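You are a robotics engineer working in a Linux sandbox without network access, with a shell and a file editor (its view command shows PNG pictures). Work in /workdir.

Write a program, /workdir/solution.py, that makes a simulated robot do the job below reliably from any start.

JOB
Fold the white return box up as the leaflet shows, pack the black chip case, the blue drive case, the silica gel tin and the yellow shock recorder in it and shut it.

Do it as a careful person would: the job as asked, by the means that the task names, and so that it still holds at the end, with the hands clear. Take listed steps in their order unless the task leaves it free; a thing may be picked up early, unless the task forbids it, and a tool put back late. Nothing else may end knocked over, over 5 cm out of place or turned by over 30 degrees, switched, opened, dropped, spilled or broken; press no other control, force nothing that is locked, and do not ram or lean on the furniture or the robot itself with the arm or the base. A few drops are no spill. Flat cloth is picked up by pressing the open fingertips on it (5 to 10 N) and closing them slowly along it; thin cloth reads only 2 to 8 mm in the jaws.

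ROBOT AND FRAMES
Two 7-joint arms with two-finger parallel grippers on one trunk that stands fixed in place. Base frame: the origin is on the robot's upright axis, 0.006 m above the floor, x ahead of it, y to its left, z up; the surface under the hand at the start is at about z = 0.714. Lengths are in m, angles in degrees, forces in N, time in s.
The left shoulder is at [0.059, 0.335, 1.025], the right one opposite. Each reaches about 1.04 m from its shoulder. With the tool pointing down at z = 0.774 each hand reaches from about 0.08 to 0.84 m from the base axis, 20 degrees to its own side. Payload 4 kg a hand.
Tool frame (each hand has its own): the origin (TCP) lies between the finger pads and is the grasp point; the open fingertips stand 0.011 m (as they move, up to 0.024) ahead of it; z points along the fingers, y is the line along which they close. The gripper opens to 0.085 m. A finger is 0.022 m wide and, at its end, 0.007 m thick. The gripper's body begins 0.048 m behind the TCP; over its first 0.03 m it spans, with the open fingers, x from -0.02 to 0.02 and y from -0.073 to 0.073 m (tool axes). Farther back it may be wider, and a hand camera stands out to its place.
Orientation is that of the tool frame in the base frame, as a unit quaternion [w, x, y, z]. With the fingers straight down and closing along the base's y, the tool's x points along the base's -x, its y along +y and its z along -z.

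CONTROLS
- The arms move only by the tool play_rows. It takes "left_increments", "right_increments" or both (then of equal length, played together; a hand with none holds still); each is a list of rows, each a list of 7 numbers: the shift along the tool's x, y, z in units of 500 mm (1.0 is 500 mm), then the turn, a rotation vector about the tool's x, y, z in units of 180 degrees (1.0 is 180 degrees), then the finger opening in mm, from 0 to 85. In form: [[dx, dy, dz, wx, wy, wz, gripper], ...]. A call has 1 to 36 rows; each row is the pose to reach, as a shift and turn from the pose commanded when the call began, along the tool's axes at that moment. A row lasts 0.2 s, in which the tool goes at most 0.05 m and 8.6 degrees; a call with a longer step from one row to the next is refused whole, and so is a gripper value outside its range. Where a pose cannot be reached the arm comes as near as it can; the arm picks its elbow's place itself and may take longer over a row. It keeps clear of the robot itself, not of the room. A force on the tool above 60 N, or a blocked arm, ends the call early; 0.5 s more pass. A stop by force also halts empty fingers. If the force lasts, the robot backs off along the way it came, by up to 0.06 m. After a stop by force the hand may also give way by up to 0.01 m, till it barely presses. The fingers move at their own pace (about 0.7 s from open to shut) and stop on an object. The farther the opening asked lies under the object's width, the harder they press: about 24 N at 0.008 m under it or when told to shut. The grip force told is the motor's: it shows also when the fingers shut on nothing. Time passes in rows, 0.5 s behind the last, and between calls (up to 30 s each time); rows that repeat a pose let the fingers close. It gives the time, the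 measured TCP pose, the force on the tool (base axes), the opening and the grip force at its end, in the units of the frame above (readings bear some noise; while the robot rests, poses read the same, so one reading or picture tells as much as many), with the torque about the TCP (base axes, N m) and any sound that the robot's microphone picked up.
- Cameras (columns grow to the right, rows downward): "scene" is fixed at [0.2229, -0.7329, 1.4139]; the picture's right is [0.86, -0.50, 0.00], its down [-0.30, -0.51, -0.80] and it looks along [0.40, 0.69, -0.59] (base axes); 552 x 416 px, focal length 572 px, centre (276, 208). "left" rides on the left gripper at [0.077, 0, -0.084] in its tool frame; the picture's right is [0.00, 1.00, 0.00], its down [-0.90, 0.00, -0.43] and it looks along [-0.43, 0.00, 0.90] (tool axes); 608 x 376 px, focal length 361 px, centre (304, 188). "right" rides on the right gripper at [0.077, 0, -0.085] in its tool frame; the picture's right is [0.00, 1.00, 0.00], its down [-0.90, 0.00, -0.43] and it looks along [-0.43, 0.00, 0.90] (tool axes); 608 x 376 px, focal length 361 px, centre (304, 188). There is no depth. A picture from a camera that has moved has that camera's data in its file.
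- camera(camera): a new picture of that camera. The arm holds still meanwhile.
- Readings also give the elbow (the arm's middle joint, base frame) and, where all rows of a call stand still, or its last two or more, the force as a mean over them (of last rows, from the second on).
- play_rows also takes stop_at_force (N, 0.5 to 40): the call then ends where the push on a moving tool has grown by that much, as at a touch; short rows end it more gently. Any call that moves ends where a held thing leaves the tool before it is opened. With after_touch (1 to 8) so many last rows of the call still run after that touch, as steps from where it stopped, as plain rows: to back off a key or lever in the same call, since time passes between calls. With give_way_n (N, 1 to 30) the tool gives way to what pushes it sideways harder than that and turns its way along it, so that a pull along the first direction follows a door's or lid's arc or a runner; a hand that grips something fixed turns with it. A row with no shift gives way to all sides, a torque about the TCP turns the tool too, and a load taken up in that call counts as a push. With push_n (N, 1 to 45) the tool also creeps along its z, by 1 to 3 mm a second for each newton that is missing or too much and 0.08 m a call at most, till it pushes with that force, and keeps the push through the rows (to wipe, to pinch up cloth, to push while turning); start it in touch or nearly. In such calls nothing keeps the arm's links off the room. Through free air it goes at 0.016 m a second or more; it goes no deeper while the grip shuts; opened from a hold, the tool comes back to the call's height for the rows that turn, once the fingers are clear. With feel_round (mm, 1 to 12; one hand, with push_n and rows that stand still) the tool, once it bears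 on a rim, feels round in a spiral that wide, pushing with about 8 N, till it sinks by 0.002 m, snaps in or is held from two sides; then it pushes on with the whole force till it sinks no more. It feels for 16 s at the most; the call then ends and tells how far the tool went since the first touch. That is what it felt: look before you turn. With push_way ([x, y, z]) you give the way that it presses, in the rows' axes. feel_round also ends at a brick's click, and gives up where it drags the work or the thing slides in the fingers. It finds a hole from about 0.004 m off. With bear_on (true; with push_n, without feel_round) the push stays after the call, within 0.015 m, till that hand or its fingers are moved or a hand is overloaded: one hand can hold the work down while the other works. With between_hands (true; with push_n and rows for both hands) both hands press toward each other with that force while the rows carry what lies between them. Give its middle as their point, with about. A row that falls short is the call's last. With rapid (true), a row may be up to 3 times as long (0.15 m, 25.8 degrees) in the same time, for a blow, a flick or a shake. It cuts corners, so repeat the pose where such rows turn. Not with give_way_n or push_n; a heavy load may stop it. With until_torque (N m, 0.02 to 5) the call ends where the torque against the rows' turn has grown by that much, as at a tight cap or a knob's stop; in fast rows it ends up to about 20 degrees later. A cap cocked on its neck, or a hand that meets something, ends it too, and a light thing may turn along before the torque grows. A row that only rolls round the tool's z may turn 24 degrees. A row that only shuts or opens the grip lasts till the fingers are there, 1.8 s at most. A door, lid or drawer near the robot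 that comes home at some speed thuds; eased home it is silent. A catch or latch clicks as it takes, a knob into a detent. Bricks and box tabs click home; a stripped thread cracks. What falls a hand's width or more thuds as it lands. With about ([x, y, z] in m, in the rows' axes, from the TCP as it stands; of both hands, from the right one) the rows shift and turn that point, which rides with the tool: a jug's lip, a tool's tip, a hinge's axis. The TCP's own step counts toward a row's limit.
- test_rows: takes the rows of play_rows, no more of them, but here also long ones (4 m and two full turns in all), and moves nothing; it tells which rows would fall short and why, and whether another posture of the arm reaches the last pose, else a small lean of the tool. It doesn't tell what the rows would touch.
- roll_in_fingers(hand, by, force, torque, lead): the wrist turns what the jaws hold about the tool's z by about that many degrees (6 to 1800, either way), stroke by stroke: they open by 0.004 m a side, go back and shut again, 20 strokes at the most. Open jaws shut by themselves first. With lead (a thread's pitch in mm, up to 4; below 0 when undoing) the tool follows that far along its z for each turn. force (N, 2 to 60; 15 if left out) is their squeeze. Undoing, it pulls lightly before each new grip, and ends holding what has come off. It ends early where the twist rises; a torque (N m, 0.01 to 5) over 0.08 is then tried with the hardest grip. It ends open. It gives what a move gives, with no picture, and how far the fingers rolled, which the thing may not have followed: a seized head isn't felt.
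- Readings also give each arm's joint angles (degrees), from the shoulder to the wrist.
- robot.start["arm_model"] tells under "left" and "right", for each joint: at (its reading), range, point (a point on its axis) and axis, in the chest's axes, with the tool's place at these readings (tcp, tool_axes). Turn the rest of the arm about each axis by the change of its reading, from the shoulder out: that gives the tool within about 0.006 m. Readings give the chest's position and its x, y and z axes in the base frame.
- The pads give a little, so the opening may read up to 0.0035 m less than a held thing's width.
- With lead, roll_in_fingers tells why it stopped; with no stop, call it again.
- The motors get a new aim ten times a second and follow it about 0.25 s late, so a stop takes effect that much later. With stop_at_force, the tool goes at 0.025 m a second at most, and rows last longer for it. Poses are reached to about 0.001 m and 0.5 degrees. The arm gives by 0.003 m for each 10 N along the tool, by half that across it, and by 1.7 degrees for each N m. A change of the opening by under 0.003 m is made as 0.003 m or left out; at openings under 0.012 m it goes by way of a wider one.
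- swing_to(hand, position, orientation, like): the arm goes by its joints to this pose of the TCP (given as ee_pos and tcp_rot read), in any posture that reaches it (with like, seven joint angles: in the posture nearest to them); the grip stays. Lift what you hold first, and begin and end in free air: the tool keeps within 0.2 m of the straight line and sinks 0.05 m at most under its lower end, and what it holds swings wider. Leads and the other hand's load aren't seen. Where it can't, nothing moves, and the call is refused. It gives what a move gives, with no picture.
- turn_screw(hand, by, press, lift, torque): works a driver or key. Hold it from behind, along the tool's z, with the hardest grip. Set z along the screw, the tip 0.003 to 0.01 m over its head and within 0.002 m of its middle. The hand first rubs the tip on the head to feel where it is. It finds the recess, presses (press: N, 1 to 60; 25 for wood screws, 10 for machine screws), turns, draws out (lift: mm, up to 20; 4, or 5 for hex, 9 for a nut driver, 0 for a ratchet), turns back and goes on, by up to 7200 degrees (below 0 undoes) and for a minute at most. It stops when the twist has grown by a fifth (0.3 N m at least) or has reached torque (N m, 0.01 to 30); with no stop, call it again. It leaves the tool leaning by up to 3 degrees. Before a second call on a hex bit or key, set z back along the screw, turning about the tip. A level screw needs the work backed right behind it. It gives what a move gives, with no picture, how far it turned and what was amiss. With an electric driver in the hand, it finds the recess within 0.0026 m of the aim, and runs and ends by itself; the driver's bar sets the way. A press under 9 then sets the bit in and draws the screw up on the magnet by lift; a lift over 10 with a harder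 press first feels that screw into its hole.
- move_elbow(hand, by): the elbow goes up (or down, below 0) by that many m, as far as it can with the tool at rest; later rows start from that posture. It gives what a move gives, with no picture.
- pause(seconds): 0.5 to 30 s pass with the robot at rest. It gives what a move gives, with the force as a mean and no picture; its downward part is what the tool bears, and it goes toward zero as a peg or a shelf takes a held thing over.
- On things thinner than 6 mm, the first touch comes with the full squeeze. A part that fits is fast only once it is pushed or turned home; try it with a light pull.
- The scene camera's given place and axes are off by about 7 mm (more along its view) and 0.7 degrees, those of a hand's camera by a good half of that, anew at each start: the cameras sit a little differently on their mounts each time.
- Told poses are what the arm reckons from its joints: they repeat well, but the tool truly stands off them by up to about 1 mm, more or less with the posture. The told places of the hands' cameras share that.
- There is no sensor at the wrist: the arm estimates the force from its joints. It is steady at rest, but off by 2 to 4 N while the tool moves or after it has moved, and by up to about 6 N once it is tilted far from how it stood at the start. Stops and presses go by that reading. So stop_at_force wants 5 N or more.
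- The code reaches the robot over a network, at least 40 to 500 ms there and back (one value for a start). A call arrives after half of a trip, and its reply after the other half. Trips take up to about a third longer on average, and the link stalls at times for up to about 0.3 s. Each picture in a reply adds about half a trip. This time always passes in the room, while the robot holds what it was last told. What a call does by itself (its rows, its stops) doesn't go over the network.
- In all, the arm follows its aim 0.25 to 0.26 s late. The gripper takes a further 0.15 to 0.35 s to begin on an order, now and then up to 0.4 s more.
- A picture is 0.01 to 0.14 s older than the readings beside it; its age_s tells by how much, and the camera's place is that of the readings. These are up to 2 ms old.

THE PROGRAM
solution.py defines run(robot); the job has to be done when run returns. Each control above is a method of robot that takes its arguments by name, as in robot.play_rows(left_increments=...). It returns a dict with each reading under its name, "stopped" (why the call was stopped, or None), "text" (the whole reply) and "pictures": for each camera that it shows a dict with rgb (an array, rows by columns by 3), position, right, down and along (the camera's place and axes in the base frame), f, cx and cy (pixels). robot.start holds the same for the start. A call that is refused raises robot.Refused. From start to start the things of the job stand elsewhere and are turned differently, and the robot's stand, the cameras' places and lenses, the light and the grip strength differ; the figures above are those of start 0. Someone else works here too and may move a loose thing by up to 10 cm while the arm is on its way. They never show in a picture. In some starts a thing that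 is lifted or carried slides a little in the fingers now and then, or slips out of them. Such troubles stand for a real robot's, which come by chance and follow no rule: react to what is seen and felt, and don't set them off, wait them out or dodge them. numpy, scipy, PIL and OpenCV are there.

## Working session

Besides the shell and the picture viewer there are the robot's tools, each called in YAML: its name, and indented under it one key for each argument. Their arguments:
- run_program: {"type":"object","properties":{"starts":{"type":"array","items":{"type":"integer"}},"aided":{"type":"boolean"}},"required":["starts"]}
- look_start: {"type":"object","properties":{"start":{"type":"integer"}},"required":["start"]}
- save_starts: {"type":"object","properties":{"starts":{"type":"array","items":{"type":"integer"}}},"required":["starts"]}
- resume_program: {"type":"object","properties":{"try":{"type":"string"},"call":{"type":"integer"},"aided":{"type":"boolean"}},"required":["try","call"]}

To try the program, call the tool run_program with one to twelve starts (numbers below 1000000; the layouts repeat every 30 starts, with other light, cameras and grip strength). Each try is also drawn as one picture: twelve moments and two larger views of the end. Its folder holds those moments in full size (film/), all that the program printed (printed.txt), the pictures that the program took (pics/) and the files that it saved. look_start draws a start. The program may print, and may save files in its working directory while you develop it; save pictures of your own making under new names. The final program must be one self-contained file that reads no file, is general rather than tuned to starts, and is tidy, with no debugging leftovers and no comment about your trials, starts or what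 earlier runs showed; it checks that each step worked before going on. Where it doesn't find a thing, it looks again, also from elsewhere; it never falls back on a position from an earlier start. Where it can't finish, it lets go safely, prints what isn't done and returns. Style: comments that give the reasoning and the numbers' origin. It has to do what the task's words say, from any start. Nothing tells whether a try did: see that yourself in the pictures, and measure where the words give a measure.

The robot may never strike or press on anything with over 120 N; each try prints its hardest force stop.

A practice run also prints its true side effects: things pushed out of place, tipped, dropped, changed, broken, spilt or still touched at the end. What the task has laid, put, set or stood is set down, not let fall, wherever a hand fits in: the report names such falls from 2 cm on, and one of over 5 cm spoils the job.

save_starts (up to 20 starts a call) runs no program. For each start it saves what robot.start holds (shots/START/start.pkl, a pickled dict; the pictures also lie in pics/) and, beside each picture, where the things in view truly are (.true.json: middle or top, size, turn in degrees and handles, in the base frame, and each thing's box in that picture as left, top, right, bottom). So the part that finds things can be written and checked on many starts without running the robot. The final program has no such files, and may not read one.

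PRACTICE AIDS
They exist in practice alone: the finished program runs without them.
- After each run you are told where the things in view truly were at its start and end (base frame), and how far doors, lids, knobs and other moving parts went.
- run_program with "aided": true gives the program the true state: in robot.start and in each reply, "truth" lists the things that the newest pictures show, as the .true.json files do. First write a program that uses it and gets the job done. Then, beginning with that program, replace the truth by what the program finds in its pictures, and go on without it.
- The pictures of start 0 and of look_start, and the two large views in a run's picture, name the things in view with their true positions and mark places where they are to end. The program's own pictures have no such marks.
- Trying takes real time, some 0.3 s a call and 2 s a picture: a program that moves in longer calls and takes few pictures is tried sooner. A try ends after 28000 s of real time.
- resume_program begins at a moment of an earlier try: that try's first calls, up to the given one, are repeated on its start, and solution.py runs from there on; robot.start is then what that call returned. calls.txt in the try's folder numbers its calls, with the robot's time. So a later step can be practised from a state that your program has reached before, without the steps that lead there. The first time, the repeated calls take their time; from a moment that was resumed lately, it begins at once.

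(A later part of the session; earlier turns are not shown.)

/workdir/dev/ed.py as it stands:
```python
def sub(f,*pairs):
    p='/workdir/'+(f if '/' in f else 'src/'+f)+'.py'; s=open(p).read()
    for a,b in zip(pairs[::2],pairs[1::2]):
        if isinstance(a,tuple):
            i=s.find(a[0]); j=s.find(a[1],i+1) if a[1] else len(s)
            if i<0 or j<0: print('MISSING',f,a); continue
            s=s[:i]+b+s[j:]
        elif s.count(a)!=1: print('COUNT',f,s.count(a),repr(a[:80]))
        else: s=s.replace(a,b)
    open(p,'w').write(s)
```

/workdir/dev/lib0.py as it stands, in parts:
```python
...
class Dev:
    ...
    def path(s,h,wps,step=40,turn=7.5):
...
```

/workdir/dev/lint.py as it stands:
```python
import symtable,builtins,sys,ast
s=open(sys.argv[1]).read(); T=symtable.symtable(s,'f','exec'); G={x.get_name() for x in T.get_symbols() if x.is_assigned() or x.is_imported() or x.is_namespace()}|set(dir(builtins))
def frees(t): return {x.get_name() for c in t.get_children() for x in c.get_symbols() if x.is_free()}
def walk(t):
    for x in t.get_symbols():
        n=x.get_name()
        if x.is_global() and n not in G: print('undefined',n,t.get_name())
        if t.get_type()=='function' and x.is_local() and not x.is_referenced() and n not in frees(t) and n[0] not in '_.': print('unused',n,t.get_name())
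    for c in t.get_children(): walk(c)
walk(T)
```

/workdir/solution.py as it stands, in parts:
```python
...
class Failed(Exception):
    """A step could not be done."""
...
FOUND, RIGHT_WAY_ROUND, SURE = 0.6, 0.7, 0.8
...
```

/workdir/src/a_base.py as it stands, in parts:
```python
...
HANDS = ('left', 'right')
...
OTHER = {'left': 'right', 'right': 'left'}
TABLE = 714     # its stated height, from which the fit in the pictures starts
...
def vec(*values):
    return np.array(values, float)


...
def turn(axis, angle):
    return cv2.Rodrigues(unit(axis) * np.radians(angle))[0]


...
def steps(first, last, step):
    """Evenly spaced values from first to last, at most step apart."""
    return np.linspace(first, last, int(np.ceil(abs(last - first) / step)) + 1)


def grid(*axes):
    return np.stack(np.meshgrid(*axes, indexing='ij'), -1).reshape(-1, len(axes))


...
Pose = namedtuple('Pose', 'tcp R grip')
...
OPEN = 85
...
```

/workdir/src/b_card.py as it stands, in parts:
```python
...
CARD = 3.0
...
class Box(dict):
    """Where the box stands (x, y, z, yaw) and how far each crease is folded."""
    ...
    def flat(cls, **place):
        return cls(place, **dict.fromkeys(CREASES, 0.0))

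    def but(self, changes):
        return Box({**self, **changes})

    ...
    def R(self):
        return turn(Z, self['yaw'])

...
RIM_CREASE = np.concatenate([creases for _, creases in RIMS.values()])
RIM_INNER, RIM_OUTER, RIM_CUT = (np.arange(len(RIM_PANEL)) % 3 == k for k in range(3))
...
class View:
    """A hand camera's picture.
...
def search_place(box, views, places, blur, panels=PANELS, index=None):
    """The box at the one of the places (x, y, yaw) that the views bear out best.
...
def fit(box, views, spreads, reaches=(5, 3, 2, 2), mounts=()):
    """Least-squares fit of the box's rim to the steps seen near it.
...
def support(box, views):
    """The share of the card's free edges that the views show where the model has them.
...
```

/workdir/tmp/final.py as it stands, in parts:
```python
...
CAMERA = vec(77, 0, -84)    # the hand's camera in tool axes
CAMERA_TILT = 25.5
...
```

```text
truly, parts that move: white return box left side turns from 90 (shut) to 0 (open) degrees: 0 at the start, 0 to 0 on the way, 0 at the end; white return box left front ear turns from 90 (shut) to 0 (open) degrees: -0 at the start, -0 to -0 on the way, -0 at the end; white return box left back ear turns from 90 (shut) to 0 (open) degrees: 0 at the start, 0 to 0 on the way, 0 at the end; white return box front wall turns from 90 (shut) to 0 (open) degrees: -0 at the start, -0 to -0 on the way, -0 at the end; white return box wall top turns from 90 (shut) to 0 (open) degrees: -0 at the start, -0 to -0 on the way, -0 at the end; white return box back wall turns from 90 (shut) to 0 (open) degrees: -0 at the start, -0 to -0 on the way, -0 at the end; white return box inner wall turns from 90 (shut) to 0 (open) degrees: -0 at the start, -0 to -0 on the way, -0 at the end; white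 return box right front ear turns from 90 (shut) to 0 (open) degrees: -0 at the start, -0 to -0 on the way, -0 at the end
Trouble: the box has moved
Trouble: the box has moved
Trouble: the box has moved
Trouble: the box has moved
Not done: finding the flat box, folding the right side, folding the left side, folding the left ears, folding the right ears, raising the front wall, locking the front wall, packing the black chip case, packing the blue drive case, packing the silica gel tin, packing the yellow shock recorder, raising the back wall and the lid, folding the wings and the flap, shutting the lid

start 178: the program ran to its end; ended at 1013 s after 397 calls; force stops 0; side effects: none; picture: runs/078_start178/film.png
truly, at the start (base frame, m): white return box middle [0.506, 0.147, 0.728], turned -75.0 degrees; black chip case middle [0.358, -0.043, 0.735], turned 13.0 degrees; white return box inside top [0.507, 0.148, 0.729], turned -75.0 degrees; blue drive case middle [0.49, -0.063, 0.735], turned 78.0 degrees; silica gel tin middle [0.628, -0.064, 0.735], turned -117.0 degrees; yellow shock recorder middle [0.705, -0.072, 0.735], turned -80.0 degrees; folded blue t-shirt middle [0.526, -0.292, 0.755], turned -90.0 degrees; folded blue t-shirt middle [0.543, -0.287, 0.735], turned -93.0 degrees; white return box left side middle [0.473, 0.27, 0.728], turned to 0.0 degrees (shut 90.0, open 0.0); white return box left back ear middle [0.581, 0.299, 0.728], turned to 0.0 degrees (shut 90.0, open 0.0); white return box right front ear middle [0.43, -0.005, 0.728], turned to -0.0 degrees (shut 90.0, open 0.0); white return box right side middle [0.539, 0.024, 0.728], turned to 0.0 degrees (shut 90.0, open 0.0); white return box left front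 ear middle [0.364, 0.24, 0.728], turned to -0.0 degrees (shut 90.0, open 0.0); white return box back wall middle [0.614, 0.176, 0.728], turned to -0.0 degrees (shut 90.0, open 0.0); white return box front wall middle [0.397, 0.118, 0.728], turned to -0.0 degrees (shut 90.0, open 0.0); white return box wall top middle [0.37, 0.11, 0.728], turned to -0.0 degrees (shut 90.0, open 0.0)
truly, at the end (base frame, m): white return box middle [0.441, 0.126, 0.728], turned -64.0 degrees; black chip case middle [0.497, 0.102, 0.738], turned 23.0 degrees; white return box inside top [0.442, 0.127, 0.729], turned -64.0 degrees; blue drive case middle [0.406, 0.147, 0.738], turned 114.0 degrees; silica gel tin middle [0.436, 0.078, 0.738], turned -97.0 degrees; yellow shock recorder middle [0.467, 0.173, 0.738], turned -157.0 degrees; white return box lid middle [0.447, 0.129, 0.779], turned to 92.1 degrees (shut 90.0, open 0.0); white return box right lid wing middle [0.486, 0.041, 0.759], turned to 91.4 degrees (shut 90.0, open 0.0); white return box wall top middle [0.366, 0.09, 0.779], turned to 86.9 degrees (shut 90.0, open 0.0); white return box right side middle [0.485, 0.035, 0.753], turned to 91.4 degrees (shut 90.0, open 0.0); white return box lid flap middle [0.373, 0.093, 0.758], turned to 87.6 degrees (shut 90.0, open 0.0); white return box inner wall middle [0.369, 0.092, 0.754], turned to 92.3 degrees (shut 90.0, open 0.0); white return box front wall middle [0.363, 0.088, 0.753], turned to 89.5 degrees (shut 90.0, open 0.0); white return box right back ear middle [0.546, 0.096, 0.752], turned to 93.6 degrees (shut 90.0, open 0.0); white return box back wall middle [0.52, 0.164, 0.753], turned to 87.8 degrees (shut 90.0, open 0.0); white return box left lid wing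 middle [0.402, 0.215, 0.759], turned to 90.9 degrees (shut 90.0, open 0.0)
truly, parts that move: white return box left side turns from 90 (shut) to 0 (open) degrees: 0 at the start, 0 to 158.5 on the way, 91.5 at the end; white return box left back ear turns from 90 (shut) to 0 (open) degrees: 0 at the start, -71 to 163.1 on the way, 93.6 at the end; white return box right front ear turns from 90 (shut) to 0 (open) degrees: -0 at the start, -70.6 to 155.8 on the way, 89.6 at the end; white return box right side turns from 90 (shut) to 0 (open) degrees: 0 at the start, 0 to 158.4 on the way, 91.4 at the end; white return box left front ear turns from 90 (shut) to 0 (open) degrees: -0 at the start, -71 to 159.8 on the way, 89.6 at the end; white return box back wall turns from 90 (shut) to 0 (open) degrees: -0 at the start, -0.2 to 90.6 on the way, 87.8 at the end; white return box front wall turns from 90 (shut) to 0 (open) degrees: -0 at the start, -0 to 90.5 on the way, 89.5 at the end; white return box wall top turns from 90 (shut) to 0 (open) degrees: -0 at the start, -2.4 to 92.4 on the way, 86.9 at the end
Trouble: the right back ear stands at 87 degrees
The box is folded, packed and shut.
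```

```bash
cd /workdir; ls runs/078_start169/pics/*.png | xargs -n1 basename | tr '\n' ' '; cat dev/mont.py | head -20; python3 - <<'E'
import glob,cv2,numpy as np
fs=sorted(glob.glob('/workdir/runs/078_start169/pics/*.png'))[3:9]
im=[cv2.imread(f) for f in fs]
cv2.imwrite('/workdir/tmp/m169.png',np.vstack([np.hstack(im[i:i+2]) for i in (0,2,4)]))
E
```

```text
000_left.png 000_right.png 000_scene.png 004_left.png 005_right.png 009_left.png 014_left.png 017_right.png 021_right.png 031_left.png 032_right.png 036_left.png 040_left.png 043_right.png 047_right.png 057_left.png 058_right.png 062_left.png 066_left.png 070_right.png 073_right.png 083_left.png 084_right.png 088_left.png 093_left.png 096_right.png 100_right.png import sys
from PIL import Image
# usage: mont.py cols scale files...
c=int(sys.argv[1]); s=float(sys.argv[2]); fs=sys.argv[3:]
ims=[Image.open(f).convert('RGB') for f in fs]
w=int(max(i.width for i in ims)*s); h=int(max(i.height for i in ims)*s)
im=Image.new('RGB',(w*c,h*((len(ims)+c-1)//c)))
for k,i in enumerate(ims): im.paste(i.resize((int(i.width*s),int(i.height*s)),Image.LANCZOS),(w*(k%c),h*(k//c)))
im.save('/workdir/tmp/m.png')
```

View /workdir/tmp/m169.png

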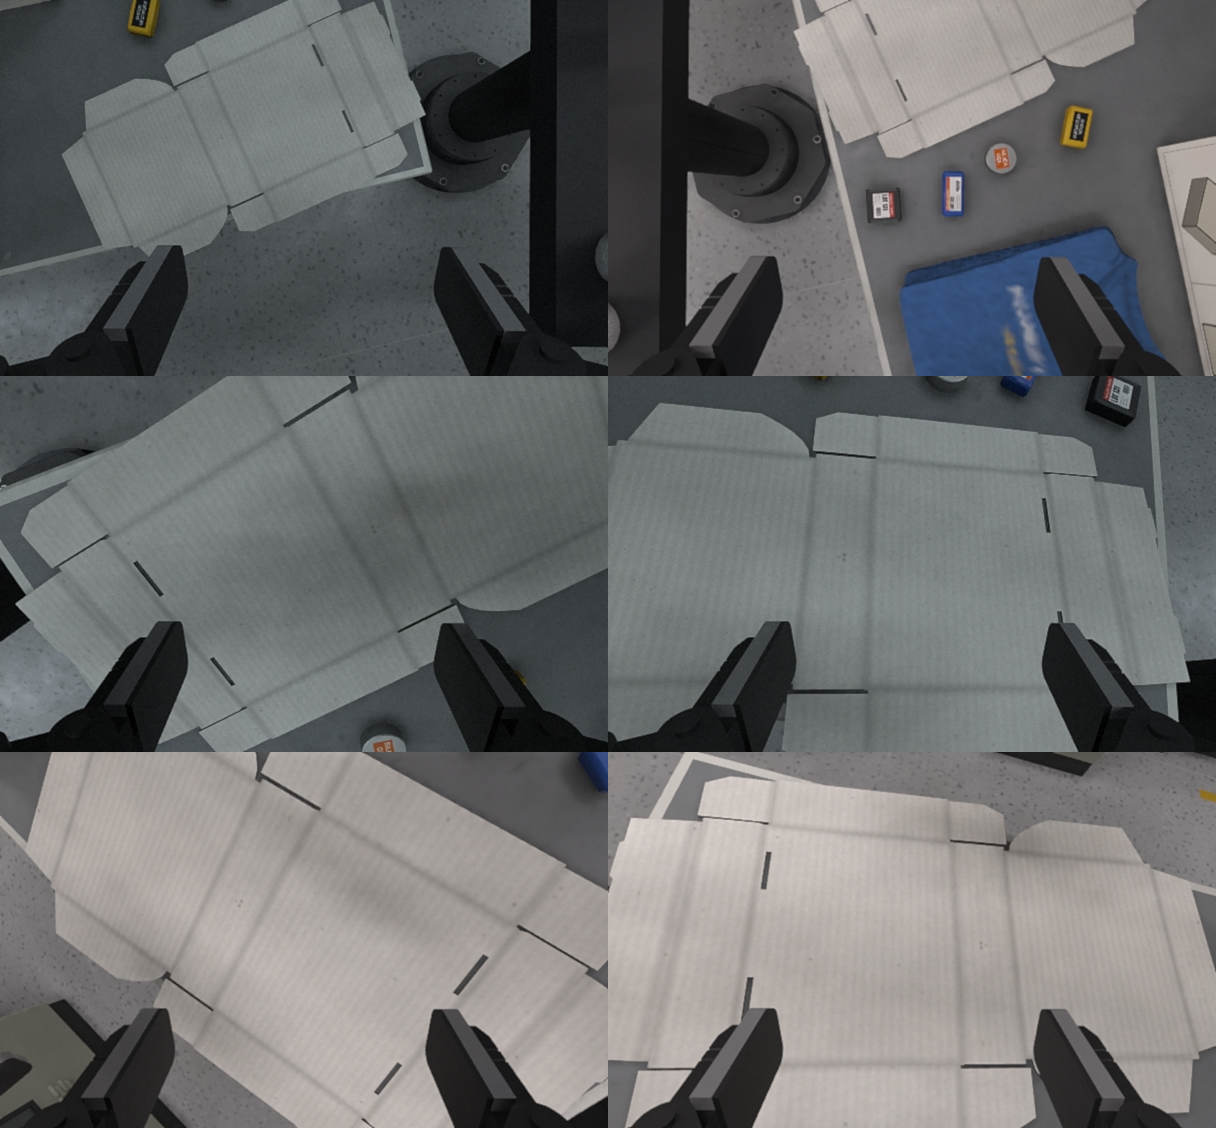

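```bash
cd /workdir; cat > dev/refind.py <<'E'
import glob,json,sys
exec(''.join(open(f).read() for f in sorted(glob.glob('/workdir/src/*.py'))))
np.set_printoptions(precision=1,suppress=True)
def load(f,mounts):
    p=json.load(open(f[:-3]+'json')); p['rgb']=cv2.imread(f)[...,::-1]; h='left' if 'left' in f else 'right'
    up=-np.array(p['down']); al=np.array(p['along']); R=np.column_stack([up,np.cross(al,up),al])@turn(Y,CAMERA_TILT)
    return View(p,h,{h:Pose(1000*np.array(p['position'])-R@CAMERA,R,OPEN),OTHER[h]:Pose(vec(0,0,3000),R,OPEN)},mounts[h])
def first(run,k=3):
    fs=sorted(glob.glob(run+'/pics/*.png'))[k:k+6]; M={h:np.zeros(6) for h in HANDS}; mounts=list(M.values())
    V=[load(f,M) for f in fs]; high,near=V[:2],V[2:]
    places = grid(530 + steps(-225, 225, 15), 50 + steps(-255, 330, 15), steps(-60,110,5))
    box = search_place(Box.flat(x=0, y=0, z=TABLE + CARD, yaw=0), high, places, 7,index=np.flatnonzero(RIM_INNER & (RIM_CREASE == ''))[::3])
    box = search_place(box, high, box.place + grid(steps(-15, 15, 3), steps(-15, 15, 3), steps(-5, 5, 1)), 3)
    return fit(box, high, FREE, (8, 5, 3, 2), mounts),high,near,mounts
FREE = {'x': 20, 'y': 20, 'z': 20, 'yaw': 5}
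if __name__=='__main__':
  for run in sys.argv[1:]:
    box,high,near,mounts=first(run); m0=[m.copy() for m in mounts]
    print(run,'%.2f'%support(box,high),box.origin)
    for reaches in ((6,3,2,2),(12,8,5,3,2,2),(16,12,8,5,3,2,2)):
        for m,a in zip(mounts,m0): m[:]=a
        b=fit(box,high+near,FREE,reaches,mounts)
        print('  ',b.origin,'%.1f'%b['yaw'],*['%.2f'%support(b,[v]) for v in high+near],*mounts)
E
python3 dev/refind.py runs/078_start169
```

```text
runs/078_start169 0.96 [560.  106.5 712.5]
   [562.7 110.  713.9] 24.8 0.96 0.96 0.91 0.91 0.56 0.91 [-3.   1.3 -2.5  0.1  0.1 -0.4] [ 0.1 -0.6  0.1  0.4 -0.  -0.3]
   [562.7 110.  714. ] 24.8 0.96 0.96 0.91 0.91 0.56 0.91 [-3.   1.3 -2.6  0.1  0.1 -0.4] [-0.  -0.5  0.1  0.5 -0.  -0.3]
   [562.7 110.  714. ] 24.8 0.96 0.96 0.91 0.91 0.56 0.91 [-3.   1.3 -2.6  0.1  0.1 -0.4] [-0.  -0.5  0.1  0.5 -0.  -0.3]
```

```bash
cd /workdir; cat > tmp/s1.py <<'E'
import sys; sys.argv=sys.argv[:1]+sys.argv[1:]
sys.path.insert(0,'/workdir/dev'); from refind import *
for run in sys.argv[1:]:
    box,high,near,mounts=first(run); s0=support(box,high)
    b=fit(box,high+near,FREE,(6,3,2,2),mounts)
    mv=[max(support(b.but({'x':b['x']+d[0],'y':b['y']+d[1]}),[v]) for v in near) for d in (30*b.R@X,30*b.R@Y,21*b.R@(X+Y))]
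    print(run[-6:],'%.2f'%s0,'min %.2f all %.2f'%(min(support(b,[v]) for v in near),support(b,near)),'moved',*['%.2f'%m for m in mv],flush=True)
E
(OMP_NUM_THREADS=1 python3 tmp/s1.py runs/078_* > tmp/a.txt & OMP_NUM_THREADS=1 python3 tmp/s1.py runs/070_* runs/069_* > tmp/b.txt; wait); cat tmp/a.txt tmp/b.txt
```

```text
art150 0.99 min 0.89 all 0.93 moved 0.46 0.14 0.03
art154 0.99 min 0.93 all 0.94 moved 0.43 0.08 0.03
art157 1.00 min 0.91 all 0.93 moved 0.45 0.16 0.03
art160 0.91 min 0.86 all 0.88 moved 0.45 0.10 0.03
art161 0.99 min 0.92 all 0.94 moved 0.47 0.16 0.04
art163 0.98 min 0.88 all 0.94 moved 0.43 0.15 0.03
art166 0.97 min 0.93 all 0.94 moved 0.48 0.13 0.04
art169 0.96 min 0.56 all 0.84 moved 0.47 0.10 0.01
art170 0.98 min 0.92 all 0.97 moved 0.49 0.14 0.02
art171 0.98 min 0.93 all 0.94 moved 0.49 0.12 0.02
art177 0.99 min 0.92 all 0.96 moved 0.46 0.16 0.03
art178 0.98 min 0.93 all 0.96 moved 0.49 0.14 0.05
art122 0.99 min 0.92 all 0.95 moved 0.49 0.10 0.03
art127 1.00 min 0.92 all 0.94 moved 0.43 0.18 0.02
art129 0.99 min 0.79 all 0.87 moved 0.43 0.11 0.02
art132 0.98 min 0.94 all 0.97 moved 0.49 0.20 0.06
art143 0.99 min 0.92 all 0.94 moved 0.46 0.10 0.06
art145 0.98 min 0.91 all 0.94 moved 0.48 0.18 0.01
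art146 0.98 min 0.91 all 0.93 moved 0.43 0.11 0.03
start0 0.98 min 0.90 all 0.93 moved 0.48 0.14 0.03
tart24 0.99 min 0.93 all 0.97 moved 0.43 0.19 0.04
tart27 0.99 min 0.93 all 0.96 moved 0.47 0.16 0.04
tart28 0.98 min 0.93 all 0.94 moved 0.48 0.13 0.03
tart29 0.96 min 0.91 all 0.95 moved 0.42 0.13 0.03
tart44 0.98 min 0.91 all 0.94 moved 0.44 0.10 0.04
```

```bash
cd /workdir && grep -n "has moved" -B45 -A12 src/f_tray.py | sed -n 1,140p; grep -n "def support" -A28 src/*.py
```

```text
1-# ---------------------------------------------------------- finding the blank
2-
3-def search_blank(bench, x, y, yaws):
4-    """Searches two pictures from 0.55 m over the table, one on each side of (x, y), for the flat blank."""
5-    for hand, k in SIDE.items():
6-        R = tool(-k * Y, CAMERA_TILT * k * Y)
7-        bench.arms.swing(hand, Pose(vec(x, y + 180 * k, TABLE + 556) - R @ CAMERA, R, OPEN))
8-    views = [bench.picture(hand) for hand in HANDS]
9-    places = grid(x + steps(-225, 225, 15), y + steps(-255, 330, 15), yaws)
10-    box = search_place(Box.flat(x=0, y=0, z=TABLE + CARD, yaw=0), views, places, 7,
11-                       index=np.flatnonzero(RIM_INNER & (RIM_CREASE == ''))[::3])
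12-    box = search_place(box, views, box.place + grid(steps(-15, 15, 3), steps(-15, 15, 3), steps(-5, 5, 1)), 3)
13-    return box, views
14-
15-
16-def find_blank(bench):
17-    """Finds the blank, the table and the parts, and how the hand cameras really sit."""
18-    free = {'x': 20, 'y': 20, 'z': 20, 'yaw': 5}
19-    # First with the lid pointing away from the robot, then from elsewhere and turned any way.
20-    for x, y, yaws in ((530, 50, (-60, 110)), (450, 130, (-180, 175)), (560, -50, (-180, 175))):
21-        bench.mounts = {hand: np.zeros(6) for hand in HANDS}
22-        mounts = list(bench.mounts.values())
23-        box, high = search_blank(bench, x, y, steps(*yaws, 5))
24-        box = fit(box, high, free, (8, 5, 3, 2), mounts)
25-        if support(box, high) > RIGHT_WAY_ROUND:
26-            break
27-    else:
28-        raise Failed('the flat box is not found')
29-    bench.box = box
30-    # Near views with the cameras turned another way tell their shifts from their tilts.
31-    near = [bench.view(hand, vec(50, 0, 0), box.R.T @ vec(0, 110 * k, 290), rolls)
32-            for hand, k in SIDE.items() for rolls in ((150, 120, 90, 60), (-30, 0, 30))]
33-    bench.box = fit(box, high + near, free, (6, 3, 2, 2), mounts)
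34-    if min(support(bench.box, [view]) for view in near) < FOUND:
35:        raise Failed('the box has moved')
36-    bench.note_parts(high)
37-    bench.table = Table(bench.box, high, bench.parts.values())
38-
39-
40-def plan_shift(bench):
41-    """The shift that puts the floor on the table and within reach, and the parts that lie in its way.
42-
43-    A part is in the way if the blank would push it, or leave less than 18 mm for a fingertip.
44-    """
45-    wrists = {'left': [(130, 150, 350), (0, 215, 330), (-120, 168, 345)],
46-              'right': [(60, -220, 335), (70, -140, 335), (-100, -215, 320), (-240, 0, 330)]}
47-    shifts = grid(steps(-144, 144, 8), steps(-144, 144, 8), [0])
src/b_card.py:368:def support(box, views):
src/b_card.py-369-    """The share of the card's free edges that the views show where the model has them.
src/b_card.py-370-
src/b_card.py-371-    Creases don't count: they vanish where both their faces are lit alike.
src/b_card.py-372-    """
src/b_card.py-373-    shown = [box.shown(view) for view in views]
src/b_card.py-374-    misses = np.concatenate([view.misses(box.marks(view, index[RIM_CREASE[index] == '']), 2)
src/b_card.py-375-                             for view, index in zip(views, shown)])
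src/b_card.py-376-    return np.isfinite(misses).sum() / (len(misses) + 2)
src/b_card.py-377-
src/b_card.py-378-
```

```bash
cd /workdir && cat dev/refind.py; grep -n "FOUND\|RIGHT_WAY_ROUND\|SURE" src/*.py
```

```text
import glob,json,sys
exec(''.join(open(f).read() for f in sorted(glob.glob('/workdir/src/*.py'))))
np.set_printoptions(precision=1,suppress=True)
def load(f,mounts):
    p=json.load(open(f[:-3]+'json')); p['rgb']=cv2.imread(f)[...,::-1]; h='left' if 'left' in f else 'right'
    up=-np.array(p['down']); al=np.array(p['along']); R=np.column_stack([up,np.cross(al,up),al])@turn(Y,CAMERA_TILT)
    return View(p,h,{h:Pose(1000*np.array(p['position'])-R@CAMERA,R,OPEN),OTHER[h]:Pose(vec(0,0,3000),R,OPEN)},mounts[h])
def first(run,k=3):
    fs=sorted(glob.glob(run+'/pics/*.png'))[k:k+6]; M={h:np.zeros(6) for h in HANDS}; mounts=list(M.values())
    V=[load(f,M) for f in fs]; high,near=V[:2],V[2:]
    places = grid(530 + steps(-225, 225, 15), 50 + steps(-255, 330, 15), steps(-60,110,5))
    box = search_place(Box.flat(x=0, y=0, z=TABLE + CARD, yaw=0), high, places, 7,index=np.flatnonzero(RIM_INNER & (RIM_CREASE == ''))[::3])
    box = search_place(box, high, box.place + grid(steps(-15, 15, 3), steps(-15, 15, 3), steps(-5, 5, 1)), 3)
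    return fit(box, high, FREE, (8, 5, 3, 2), mounts),high,near,mounts
FREE = {'x': 20, 'y': 20, 'z': 20, 'yaw': 5}
if __name__=='__main__':
  for run in sys.argv[1:]:
    box,high,near,mounts=first(run); m0=[m.copy() for m in mounts]
    print(run,'%.2f'%support(box,high),box.origin)
    for reaches in ((6,3,2,2),(12,8,5,3,2,2),(16,12,8,5,3,2,2)):
        for m,a in zip(mounts,m0): m[:]=a
        b=fit(box,high+near,FREE,reaches,mounts)
        print('  ',b.origin,'%.1f'%b['yaw'],*['%.2f'%support(b,[v]) for v in high+near],*mounts)
src/b_card.py:188:FOUND, RIGHT_WAY_ROUND, SURE = 0.6, 0.7, 0.8
src/e_bench.py:118:        best, found = FOUND, None
src/e_bench.py:131:            if best > SURE:
src/f_tray.py:25:        if support(box, high) > RIGHT_WAY_ROUND:
src/f_tray.py:34:    if min(support(bench.box, [view]) for view in near) < FOUND:
```

```bash
cd /workdir && python3 - <<'E'
import sys; sys.path.insert(0,'dev')
from ed import sub
sub('f_tray', """    if min(support(bench.box, [view]) for view in near) < FOUND:
        raise Failed('the box has moved')
""", """    # One view may lose many edges against a bright floor behind the table, but not nearly all of them.
    supports = [support(bench.box, [view]) for view in near]
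    if np.mean(supports) < RIGHT_WAY_ROUND or min(supports) < FOUND / 2:
        raise Failed('the box has moved')
""")
E
sed -n 28,42p src/f_tray.py; sed -n 100,150p src/e_bench.py; cat src/*.py > solution.py; python3 dev/lint.py solution.py | grep -i undefined; awk 'length>120' solution.py | wc -l; cp solution.py tmp/final_v3.py; python3 dev/refind.py runs/078_start169
```

```text
        raise Failed('the flat box is not found')
    bench.box = box
    # Near views with the cameras turned another way tell their shifts from their tilts.
    near = [bench.view(hand, vec(50, 0, 0), box.R.T @ vec(0, 110 * k, 290), rolls)
            for hand, k in SIDE.items() for rolls in ((150, 120, 90, 60), (-30, 0, 30))]
    bench.box = fit(box, high + near, free, (6, 3, 2, 2), mounts)
    # One view may lose many edges against a bright floor behind the table, but not nearly all of them.
    supports = [support(bench.box, [view]) for view in near]
    if np.mean(supports) < RIGHT_WAY_ROUND or min(supports) < FOUND / 2:
        raise Failed('the box has moved')
    bench.note_parts(high)
    bench.table = Table(bench.box, high, bench.parts.values())


def plan_shift(bench):
                    up = unit(side - along * (side @ along))
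                    R = self.box.R @ np.column_stack([up, np.cross(along, up), along]) @ turn(Y, CAMERA_TILT)
                    pose = Pose(self.box.to_base(eye) - R @ CAMERA, R, OPEN)
                    if self.box.gap([pose]) > 20:
                        yield [[pose]]

        home = self.toward_shoulder(hand, target + offset)
        self.approach(hand, plans())
        return self.picture(hand)

    def locate(self, views, *unsure):
        """Fits the box to the views, first near its known place and then within 110 mm of it.

        Each of `unsure` gives the ranges of creases that have moved and are searched together.
        """
        moved = [name for ranges in unsure for name in ranges]
        sure = [name for name in PANELS if not any(name in carried_by(crease) for crease in moved)]
        near, wide = [(15, 15, 4, 9, 2), (1.5, 5, 0.6, 5, 1.2)], [(110, 37, 30, 25, 4)]
        best, found = FOUND, None
        for searches, panels in ((near, PANELS), (wide + near, sure), (wide + near, PANELS)):
            box = self.box
            for span, count, swing, turns, blur in searches:
                around = grid(*[np.linspace(-span, span, count)] * 2, np.linspace(-swing, swing, turns))
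                box = search_place(box, views, box.place + around, blur, panels)
            for ranges in unsure:
                box = search_angles(box, views, ranges, sum((carried_by(name, moved) for name in ranges), []))
            bent = {name: 5 if name in moved else 2 for name in CREASES
                    if abs(box[name]) > 5 and name not in self.locked}
            box = fit(box, views, {'x': 5, 'y': 5, 'yaw': 2, **bent})
            if support(box, views) > best:
                best, found = support(box, views), box
            if best > SURE:
                break
        self.box = found or self.box
        return bool(found)

    def look(self, hand, target, offset, *unsure):
        """Looks at the box; where that fails, again from high over the whole of it."""
        first = self.view(hand, target, offset)
        if not (self.locate([first], *unsure)
                or self.locate([first, self.view(hand, 50 * X, vec(-40, 60 * SIDE[hand], 400))], *unsure)):
            raise Failed('the box is not found')
        return first

    def expect(self, name, low, high):
        if not low <= self.box[name] <= high:
            raise Failed(f'the {name} stands at {self.box[name]:.0f} degrees')

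    def note_parts(self, views):
        """Notes where the parts are, and tells which ones the views show."""
        sightings = {name: find_part(part, views, self.box.origin + PART_HEIGHT * Z, 480)
0
runs/078_start169 0.96 [560.  106.5 712.5]
   [562.7 110.  713.9] 24.8 0.96 0.96 0.91 0.91 0.56 0.91 [-3.   1.3 -2.5  0.1  0.1 -0.4] [ 0.1 -0.6  0.1  0.4 -0.  -0.3]
   [562.7 110.  714. ] 24.8 0.96 0.96 0.91 0.91 0.56 0.91 [-3.   1.3 -2.6  0.1  0.1 -0.4] [-0.  -0.5  0.1  0.5 -0.  -0.3]
   [562.7 110.  714. ] 24.8 0.96 0.96 0.91 0.91 0.56 0.91 [-3.   1.3 -2.6  0.1  0.1 -0.4] [-0.  -0.5  0.1  0.5 -0.  -0.3]
```

run_program:
  starts: [169,181,183,185,186,188,194,195,197,198,202,204]

```text
start 169: the program ran to its end; ended at 766 s after 352 calls; force stops 0; side effects: none; picture: runs/079_start169/film.png
truly, at the start (base frame, m): white return box middle [0.563, 0.111, 0.715], turned -65.0 degrees; black chip case middle [0.489, -0.15, 0.722], turned -86.0 degrees; white return box inside top [0.565, 0.112, 0.716], turned -65.0 degrees; blue drive case middle [0.594, -0.133, 0.722], turned 89.0 degrees; silica gel tin middle [0.666, -0.079, 0.722], turned -81.0 degrees; yellow shock recorder middle [0.781, -0.031, 0.722], turned -101.0 degrees; white return box left side middle [0.51, 0.226, 0.715], turned to 0.0 degrees (shut 90.0, open 0.0); white return box left front ear middle [0.408, 0.179, 0.715], turned to -0.0 degrees (shut 90.0, open 0.0); white return box left back ear middle [0.612, 0.273, 0.715], turned to 0.0 degrees (shut 90.0, open 0.0); white return box front wall middle [0.462, 0.064, 0.715], turned to -0.0 degrees (shut 90.0, open 0.0); white return box wall top middle [0.435, 0.052, 0.715], turned to -0.0 degrees (shut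 90.0, open 0.0); white return box back wall middle [0.665, 0.158, 0.715], turned to -0.0 degrees (shut 90.0, open 0.0); white return box inner wall middle [0.41, 0.04, 0.715], turned to -0.0 degrees (shut 90.0, open 0.0); white return box right front ear middle [0.515, -0.051, 0.715], turned to -0.0 degrees (shut 90.0, open 0.0); white return box left lid wing middle [0.717, 0.31, 0.715], turned to 0.0 degrees (shut 90.0, open 0.0); white return box right side middle [0.617, -0.005, 0.715], turned to 0.0 degrees (shut 90.0, open 0.0)
truly, at the end (base frame, m): white return box middle [0.471, 0.102, 0.715], turned -67.0 degrees; black chip case middle [0.523, 0.079, 0.725], turned -69.0 degrees; white return box inside top [0.473, 0.103, 0.716], turned -67.0 degrees; blue drive case middle [0.432, 0.125, 0.725], turned 112.0 degrees; silica gel tin middle [0.461, 0.056, 0.725], turned -98.0 degrees; yellow shock recorder middle [0.498, 0.15, 0.725], turned -69.0 degrees; white return box lid middle [0.478, 0.105, 0.765], turned to 92.8 degrees (shut 90.0, open 0.0); white return box right lid wing middle [0.513, 0.015, 0.745], turned to 91.2 degrees (shut 90.0, open 0.0); white return box wall top middle [0.395, 0.069, 0.766], turned to 88.3 degrees (shut 90.0, open 0.0); white return box right side middle [0.511, 0.009, 0.741], turned to 91.4 degrees (shut 90.0, open 0.0); white return box lid flap middle [0.402, 0.072, 0.743], turned to 87.0 degrees (shut 90.0, open 0.0); white return box inner wall middle [0.398, 0.071, 0.741], turned to 90.9 degrees (shut 90.0, open 0.0); white return box front wall middle [0.392, 0.068, 0.741], turned to 89.4 degrees (shut 90.0, open 0.0); white return box right back ear middle [0.575, 0.068, 0.74], turned to 93.0 degrees (shut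 90.0, open 0.0); white return box back wall middle [0.552, 0.136, 0.741], turned to 87.8 degrees (shut 90.0, open 0.0); white return box left lid wing middle [0.437, 0.192, 0.745], turned to 91.9 degrees (shut 90.0, open 0.0)
truly, parts that move: white return box left side turns from 90 (shut) to 0 (open) degrees: 0 at the start, 0 to 157.4 on the way, 91.4 at the end; white return box left front ear turns from 90 (shut) to 0 (open) degrees: -0 at the start, -67.3 to 155.2 on the way, 89.6 at the end; white return box left back ear turns from 90 (shut) to 0 (open) degrees: 0 at the start, -67.2 to 160 on the way, 93 at the end; white return box front wall turns from 90 (shut) to 0 (open) degrees: -0 at the start, -0 to 90.5 on the way, 89.4 at the end; white return box wall top turns from 90 (shut) to 0 (open) degrees: -0 at the start, -3.2 to 92.9 on the way, 88.3 at the end; white return box back wall turns from 90 (shut) to 0 (open) degrees: -0 at the start, -0.3 to 90.7 on the way, 87.8 at the end; white return box inner wall turns from 90 (shut) to 0 (open) degrees: -0 at the start, -0 to 110 on the way, 90.9 at the end; white return box right front ear turns from 90 (shut) to 0 (open) degrees: -0 at the start, -72 to 155.7 on the way, 89.6 at the end
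The box is folded, packed and shut.

start 181: the program ran to its end; ended at 783 s after 347 calls; force stops 0; side effects: none; picture: runs/079_start181/film.png
truly, at the start (base frame, m): white return box middle [0.486, 0.099, 0.718], turned -76.0 degrees; black chip case middle [0.339, -0.102, 0.725], turned 12.0 degrees; white return box inside top [0.488, 0.1, 0.719], turned -76.0 degrees; blue drive case middle [0.448, -0.104, 0.725], turned -80.0 degrees; silica gel tin middle [0.687, -0.011, 0.725], turned 63.0 degrees; yellow shock recorder middle [0.613, -0.062, 0.725], turned -71.0 degrees; white return box left side middle [0.455, 0.223, 0.718], turned to 0.0 degrees (shut 90.0, open 0.0); white return box left back ear middle [0.564, 0.25, 0.718], turned to 0.0 degrees (shut 90.0, open 0.0); white return box back wall middle [0.595, 0.127, 0.718], turned to -0.0 degrees (shut 90.0, open 0.0); folded blue t-shirt middle [0.56, -0.306, 0.746], turned -74.0 degrees; white return box left front ear middle [0.346, 0.195, 0.718], turned to -0.0 degrees (shut 90.0, open 0.0); white return box front wall middle [0.377, 0.072, 0.718], turned to -0.0 degrees (shut 90.0, open 0.0); folded blue t-shirt middle [0.575, -0.297, 0.725], turned -77.0 degrees; white return box left lid wing middle [0.674, 0.267, 0.718], turned to 0.0 degrees (shut 90.0, open 0.0); white return box lid middle [0.699, 0.152, 0.718], turned to 0.0 degrees (shut 90.0, open 0.0); white return box wall top middle [0.349, 0.065, 0.718], turned to -0.0 degrees (shut 90.0, open 0.0)
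truly, at the end (base frame, m): white return box middle [0.441, 0.126, 0.718], turned -71.0 degrees; black chip case middle [0.47, 0.169, 0.728], turned 17.0 degrees; white return box inside top [0.443, 0.127, 0.719], turned -71.0 degrees; blue drive case middle [0.427, 0.074, 0.728], turned -71.0 degrees; silica gel tin middle [0.406, 0.153, 0.728], turned 16.0 degrees; yellow shock recorder middle [0.493, 0.095, 0.728], turned -163.0 degrees; white return box lid middle [0.448, 0.128, 0.768], turned to 92.9 degrees (shut 90.0, open 0.0); white return box right lid wing middle [0.477, 0.036, 0.748], turned to 91.6 degrees (shut 90.0, open 0.0); white return box wall top middle [0.363, 0.098, 0.769], turned to 88.7 degrees (shut 90.0, open 0.0); white return box right side middle [0.475, 0.031, 0.743], turned to 91.4 degrees (shut 90.0, open 0.0); white return box lid flap middle [0.37, 0.101, 0.746], turned to 86.8 degrees (shut 90.0, open 0.0); white return box inner wall middle [0.366, 0.1, 0.744], turned to 90.5 degrees (shut 90.0, open 0.0); white return box front wall middle [0.359, 0.097, 0.743], turned to 89.4 degrees (shut 90.0, open 0.0); white return box right back ear middle [0.543, 0.085, 0.742], turned to 91.9 degrees (shut 90.0, open 0.0); white return box back wall middle [0.524, 0.155, 0.743], turned to 87.7 degrees (shut 90.0, open 0.0); white return box left lid wing middle [0.413, 0.218, 0.748], turned to 91.6 degrees (shut 90.0, open 0.0)
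truly, parts that move: white return box left side turns from 90 (shut) to 0 (open) degrees: 0 at the start, 0 to 158.4 on the way, 91.4 at the end; white return box left back ear turns from 90 (shut) to 0 (open) degrees: 0 at the start, -70.7 to 159.9 on the way, 91.8 at the end; white return box back wall turns from 90 (shut) to 0 (open) degrees: -0 at the start, -0.3 to 90.6 on the way, 87.7 at the end; white return box left front ear turns from 90 (shut) to 0 (open) degrees: -0 at the start, -70.8 to 156.4 on the way, 89.6 at the end; white return box front wall turns from 90 (shut) to 0 (open) degrees: -0 at the start, -0 to 90.5 on the way, 89.4 at the end; white return box left lid wing turns from 90 (shut) to 0 (open) degrees: 0 at the start, -0.2 to 153.1 on the way, 91.6 at the end; white return box lid turns from 90 (shut) to 0 (open) degrees: 0 at the start, -0.7 to 92.9 on the way, 92.9 at the end; white return box wall top turns from 90 (shut) to 0 (open) degrees: -0 at the start, -1.1 to 93.2 on the way, 88.7 at the end
The box is folded, packed and shut.

start 183: the program ran to its end; ended at 862 s after 361 calls; force stops 0; side effects: none; picture: runs/079_start183/film.png
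truly, at the start (base frame, m): white return box middle [0.45, 0.243, 0.726], turned -100.0 degrees; black chip case middle [0.288, -0.021, 0.733], turned 115.0 degrees; white return box inside top [0.452, 0.243, 0.727], turned -100.0 degrees; blue drive case middle [0.377, 0.02, 0.733], turned 119.0 degrees; silica gel tin middle [0.462, 0.034, 0.733], turned -180.0 degrees; yellow shock recorder middle [0.628, 0.002, 0.733], turned -127.0 degrees; folded blue t-shirt middle [0.462, -0.238, 0.754], turned -85.0 degrees; white return box left side middle [0.471, 0.369, 0.726], turned to 0.0 degrees (shut 90.0, open 0.0); folded blue t-shirt middle [0.479, -0.232, 0.733], turned -88.0 degrees; white return box right back ear middle [0.539, 0.099, 0.726], turned to 0.0 degrees (shut 90.0, open 0.0); white return box right side middle [0.429, 0.118, 0.726], turned to 0.0 degrees (shut 90.0, open 0.0); white return box left back ear middle [0.581, 0.35, 0.726], turned to 0.0 degrees (shut 90.0, open 0.0); white return box left front ear middle [0.36, 0.387, 0.726], turned to -0.0 degrees (shut 90.0, open 0.0); white return box back wall middle [0.561, 0.224, 0.726], turned to -0.0 degrees (shut 90.0, open 0.0); white return box right front ear middle [0.318, 0.137, 0.726], turned to -0.0 degrees (shut 90.0, open 0.0); white return box right lid wing middle [0.65, 0.091, 0.726], turned to 0.0 degrees (shut 90.0, open 0.0)
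truly, at the end (base frame, m): white return box middle [0.439, 0.134, 0.726], turned -64.0 degrees; black chip case middle [0.494, 0.11, 0.736], turned 114.0 degrees; white return box inside top [0.44, 0.134, 0.727], turned -64.0 degrees; blue drive case middle [0.401, 0.156, 0.736], turned 115.0 degrees; silica gel tin middle [0.433, 0.086, 0.736], turned -151.0 degrees; yellow shock recorder middle [0.461, 0.182, 0.736], turned -157.0 degrees; white return box lid middle [0.445, 0.137, 0.776], turned to 93.0 degrees (shut 90.0, open 0.0); white return box right lid wing middle [0.485, 0.049, 0.756], turned to 91.2 degrees (shut 90.0, open 0.0); white return box wall top middle [0.364, 0.097, 0.777], turned to 88.0 degrees (shut 90.0, open 0.0); white return box right side middle [0.483, 0.043, 0.751], turned to 91.3 degrees (shut 90.0, open 0.0); white return box lid flap middle [0.371, 0.1, 0.753], turned to 86.8 degrees (shut 90.0, open 0.0); white return box inner wall middle [0.367, 0.098, 0.752], turned to 91.2 degrees (shut 90.0, open 0.0); white return box front wall middle [0.361, 0.095, 0.751], turned to 89.4 degrees (shut 90.0, open 0.0); white return box right back ear middle [0.544, 0.105, 0.751], turned to 92.4 degrees (shut 90.0, open 0.0); white return box back wall middle [0.517, 0.172, 0.751], turned to 87.8 degrees (shut 90.0, open 0.0); white return box left lid wing middle [0.399, 0.222, 0.756], turned to 91.6 degrees (shut 90.0, open 0.0)
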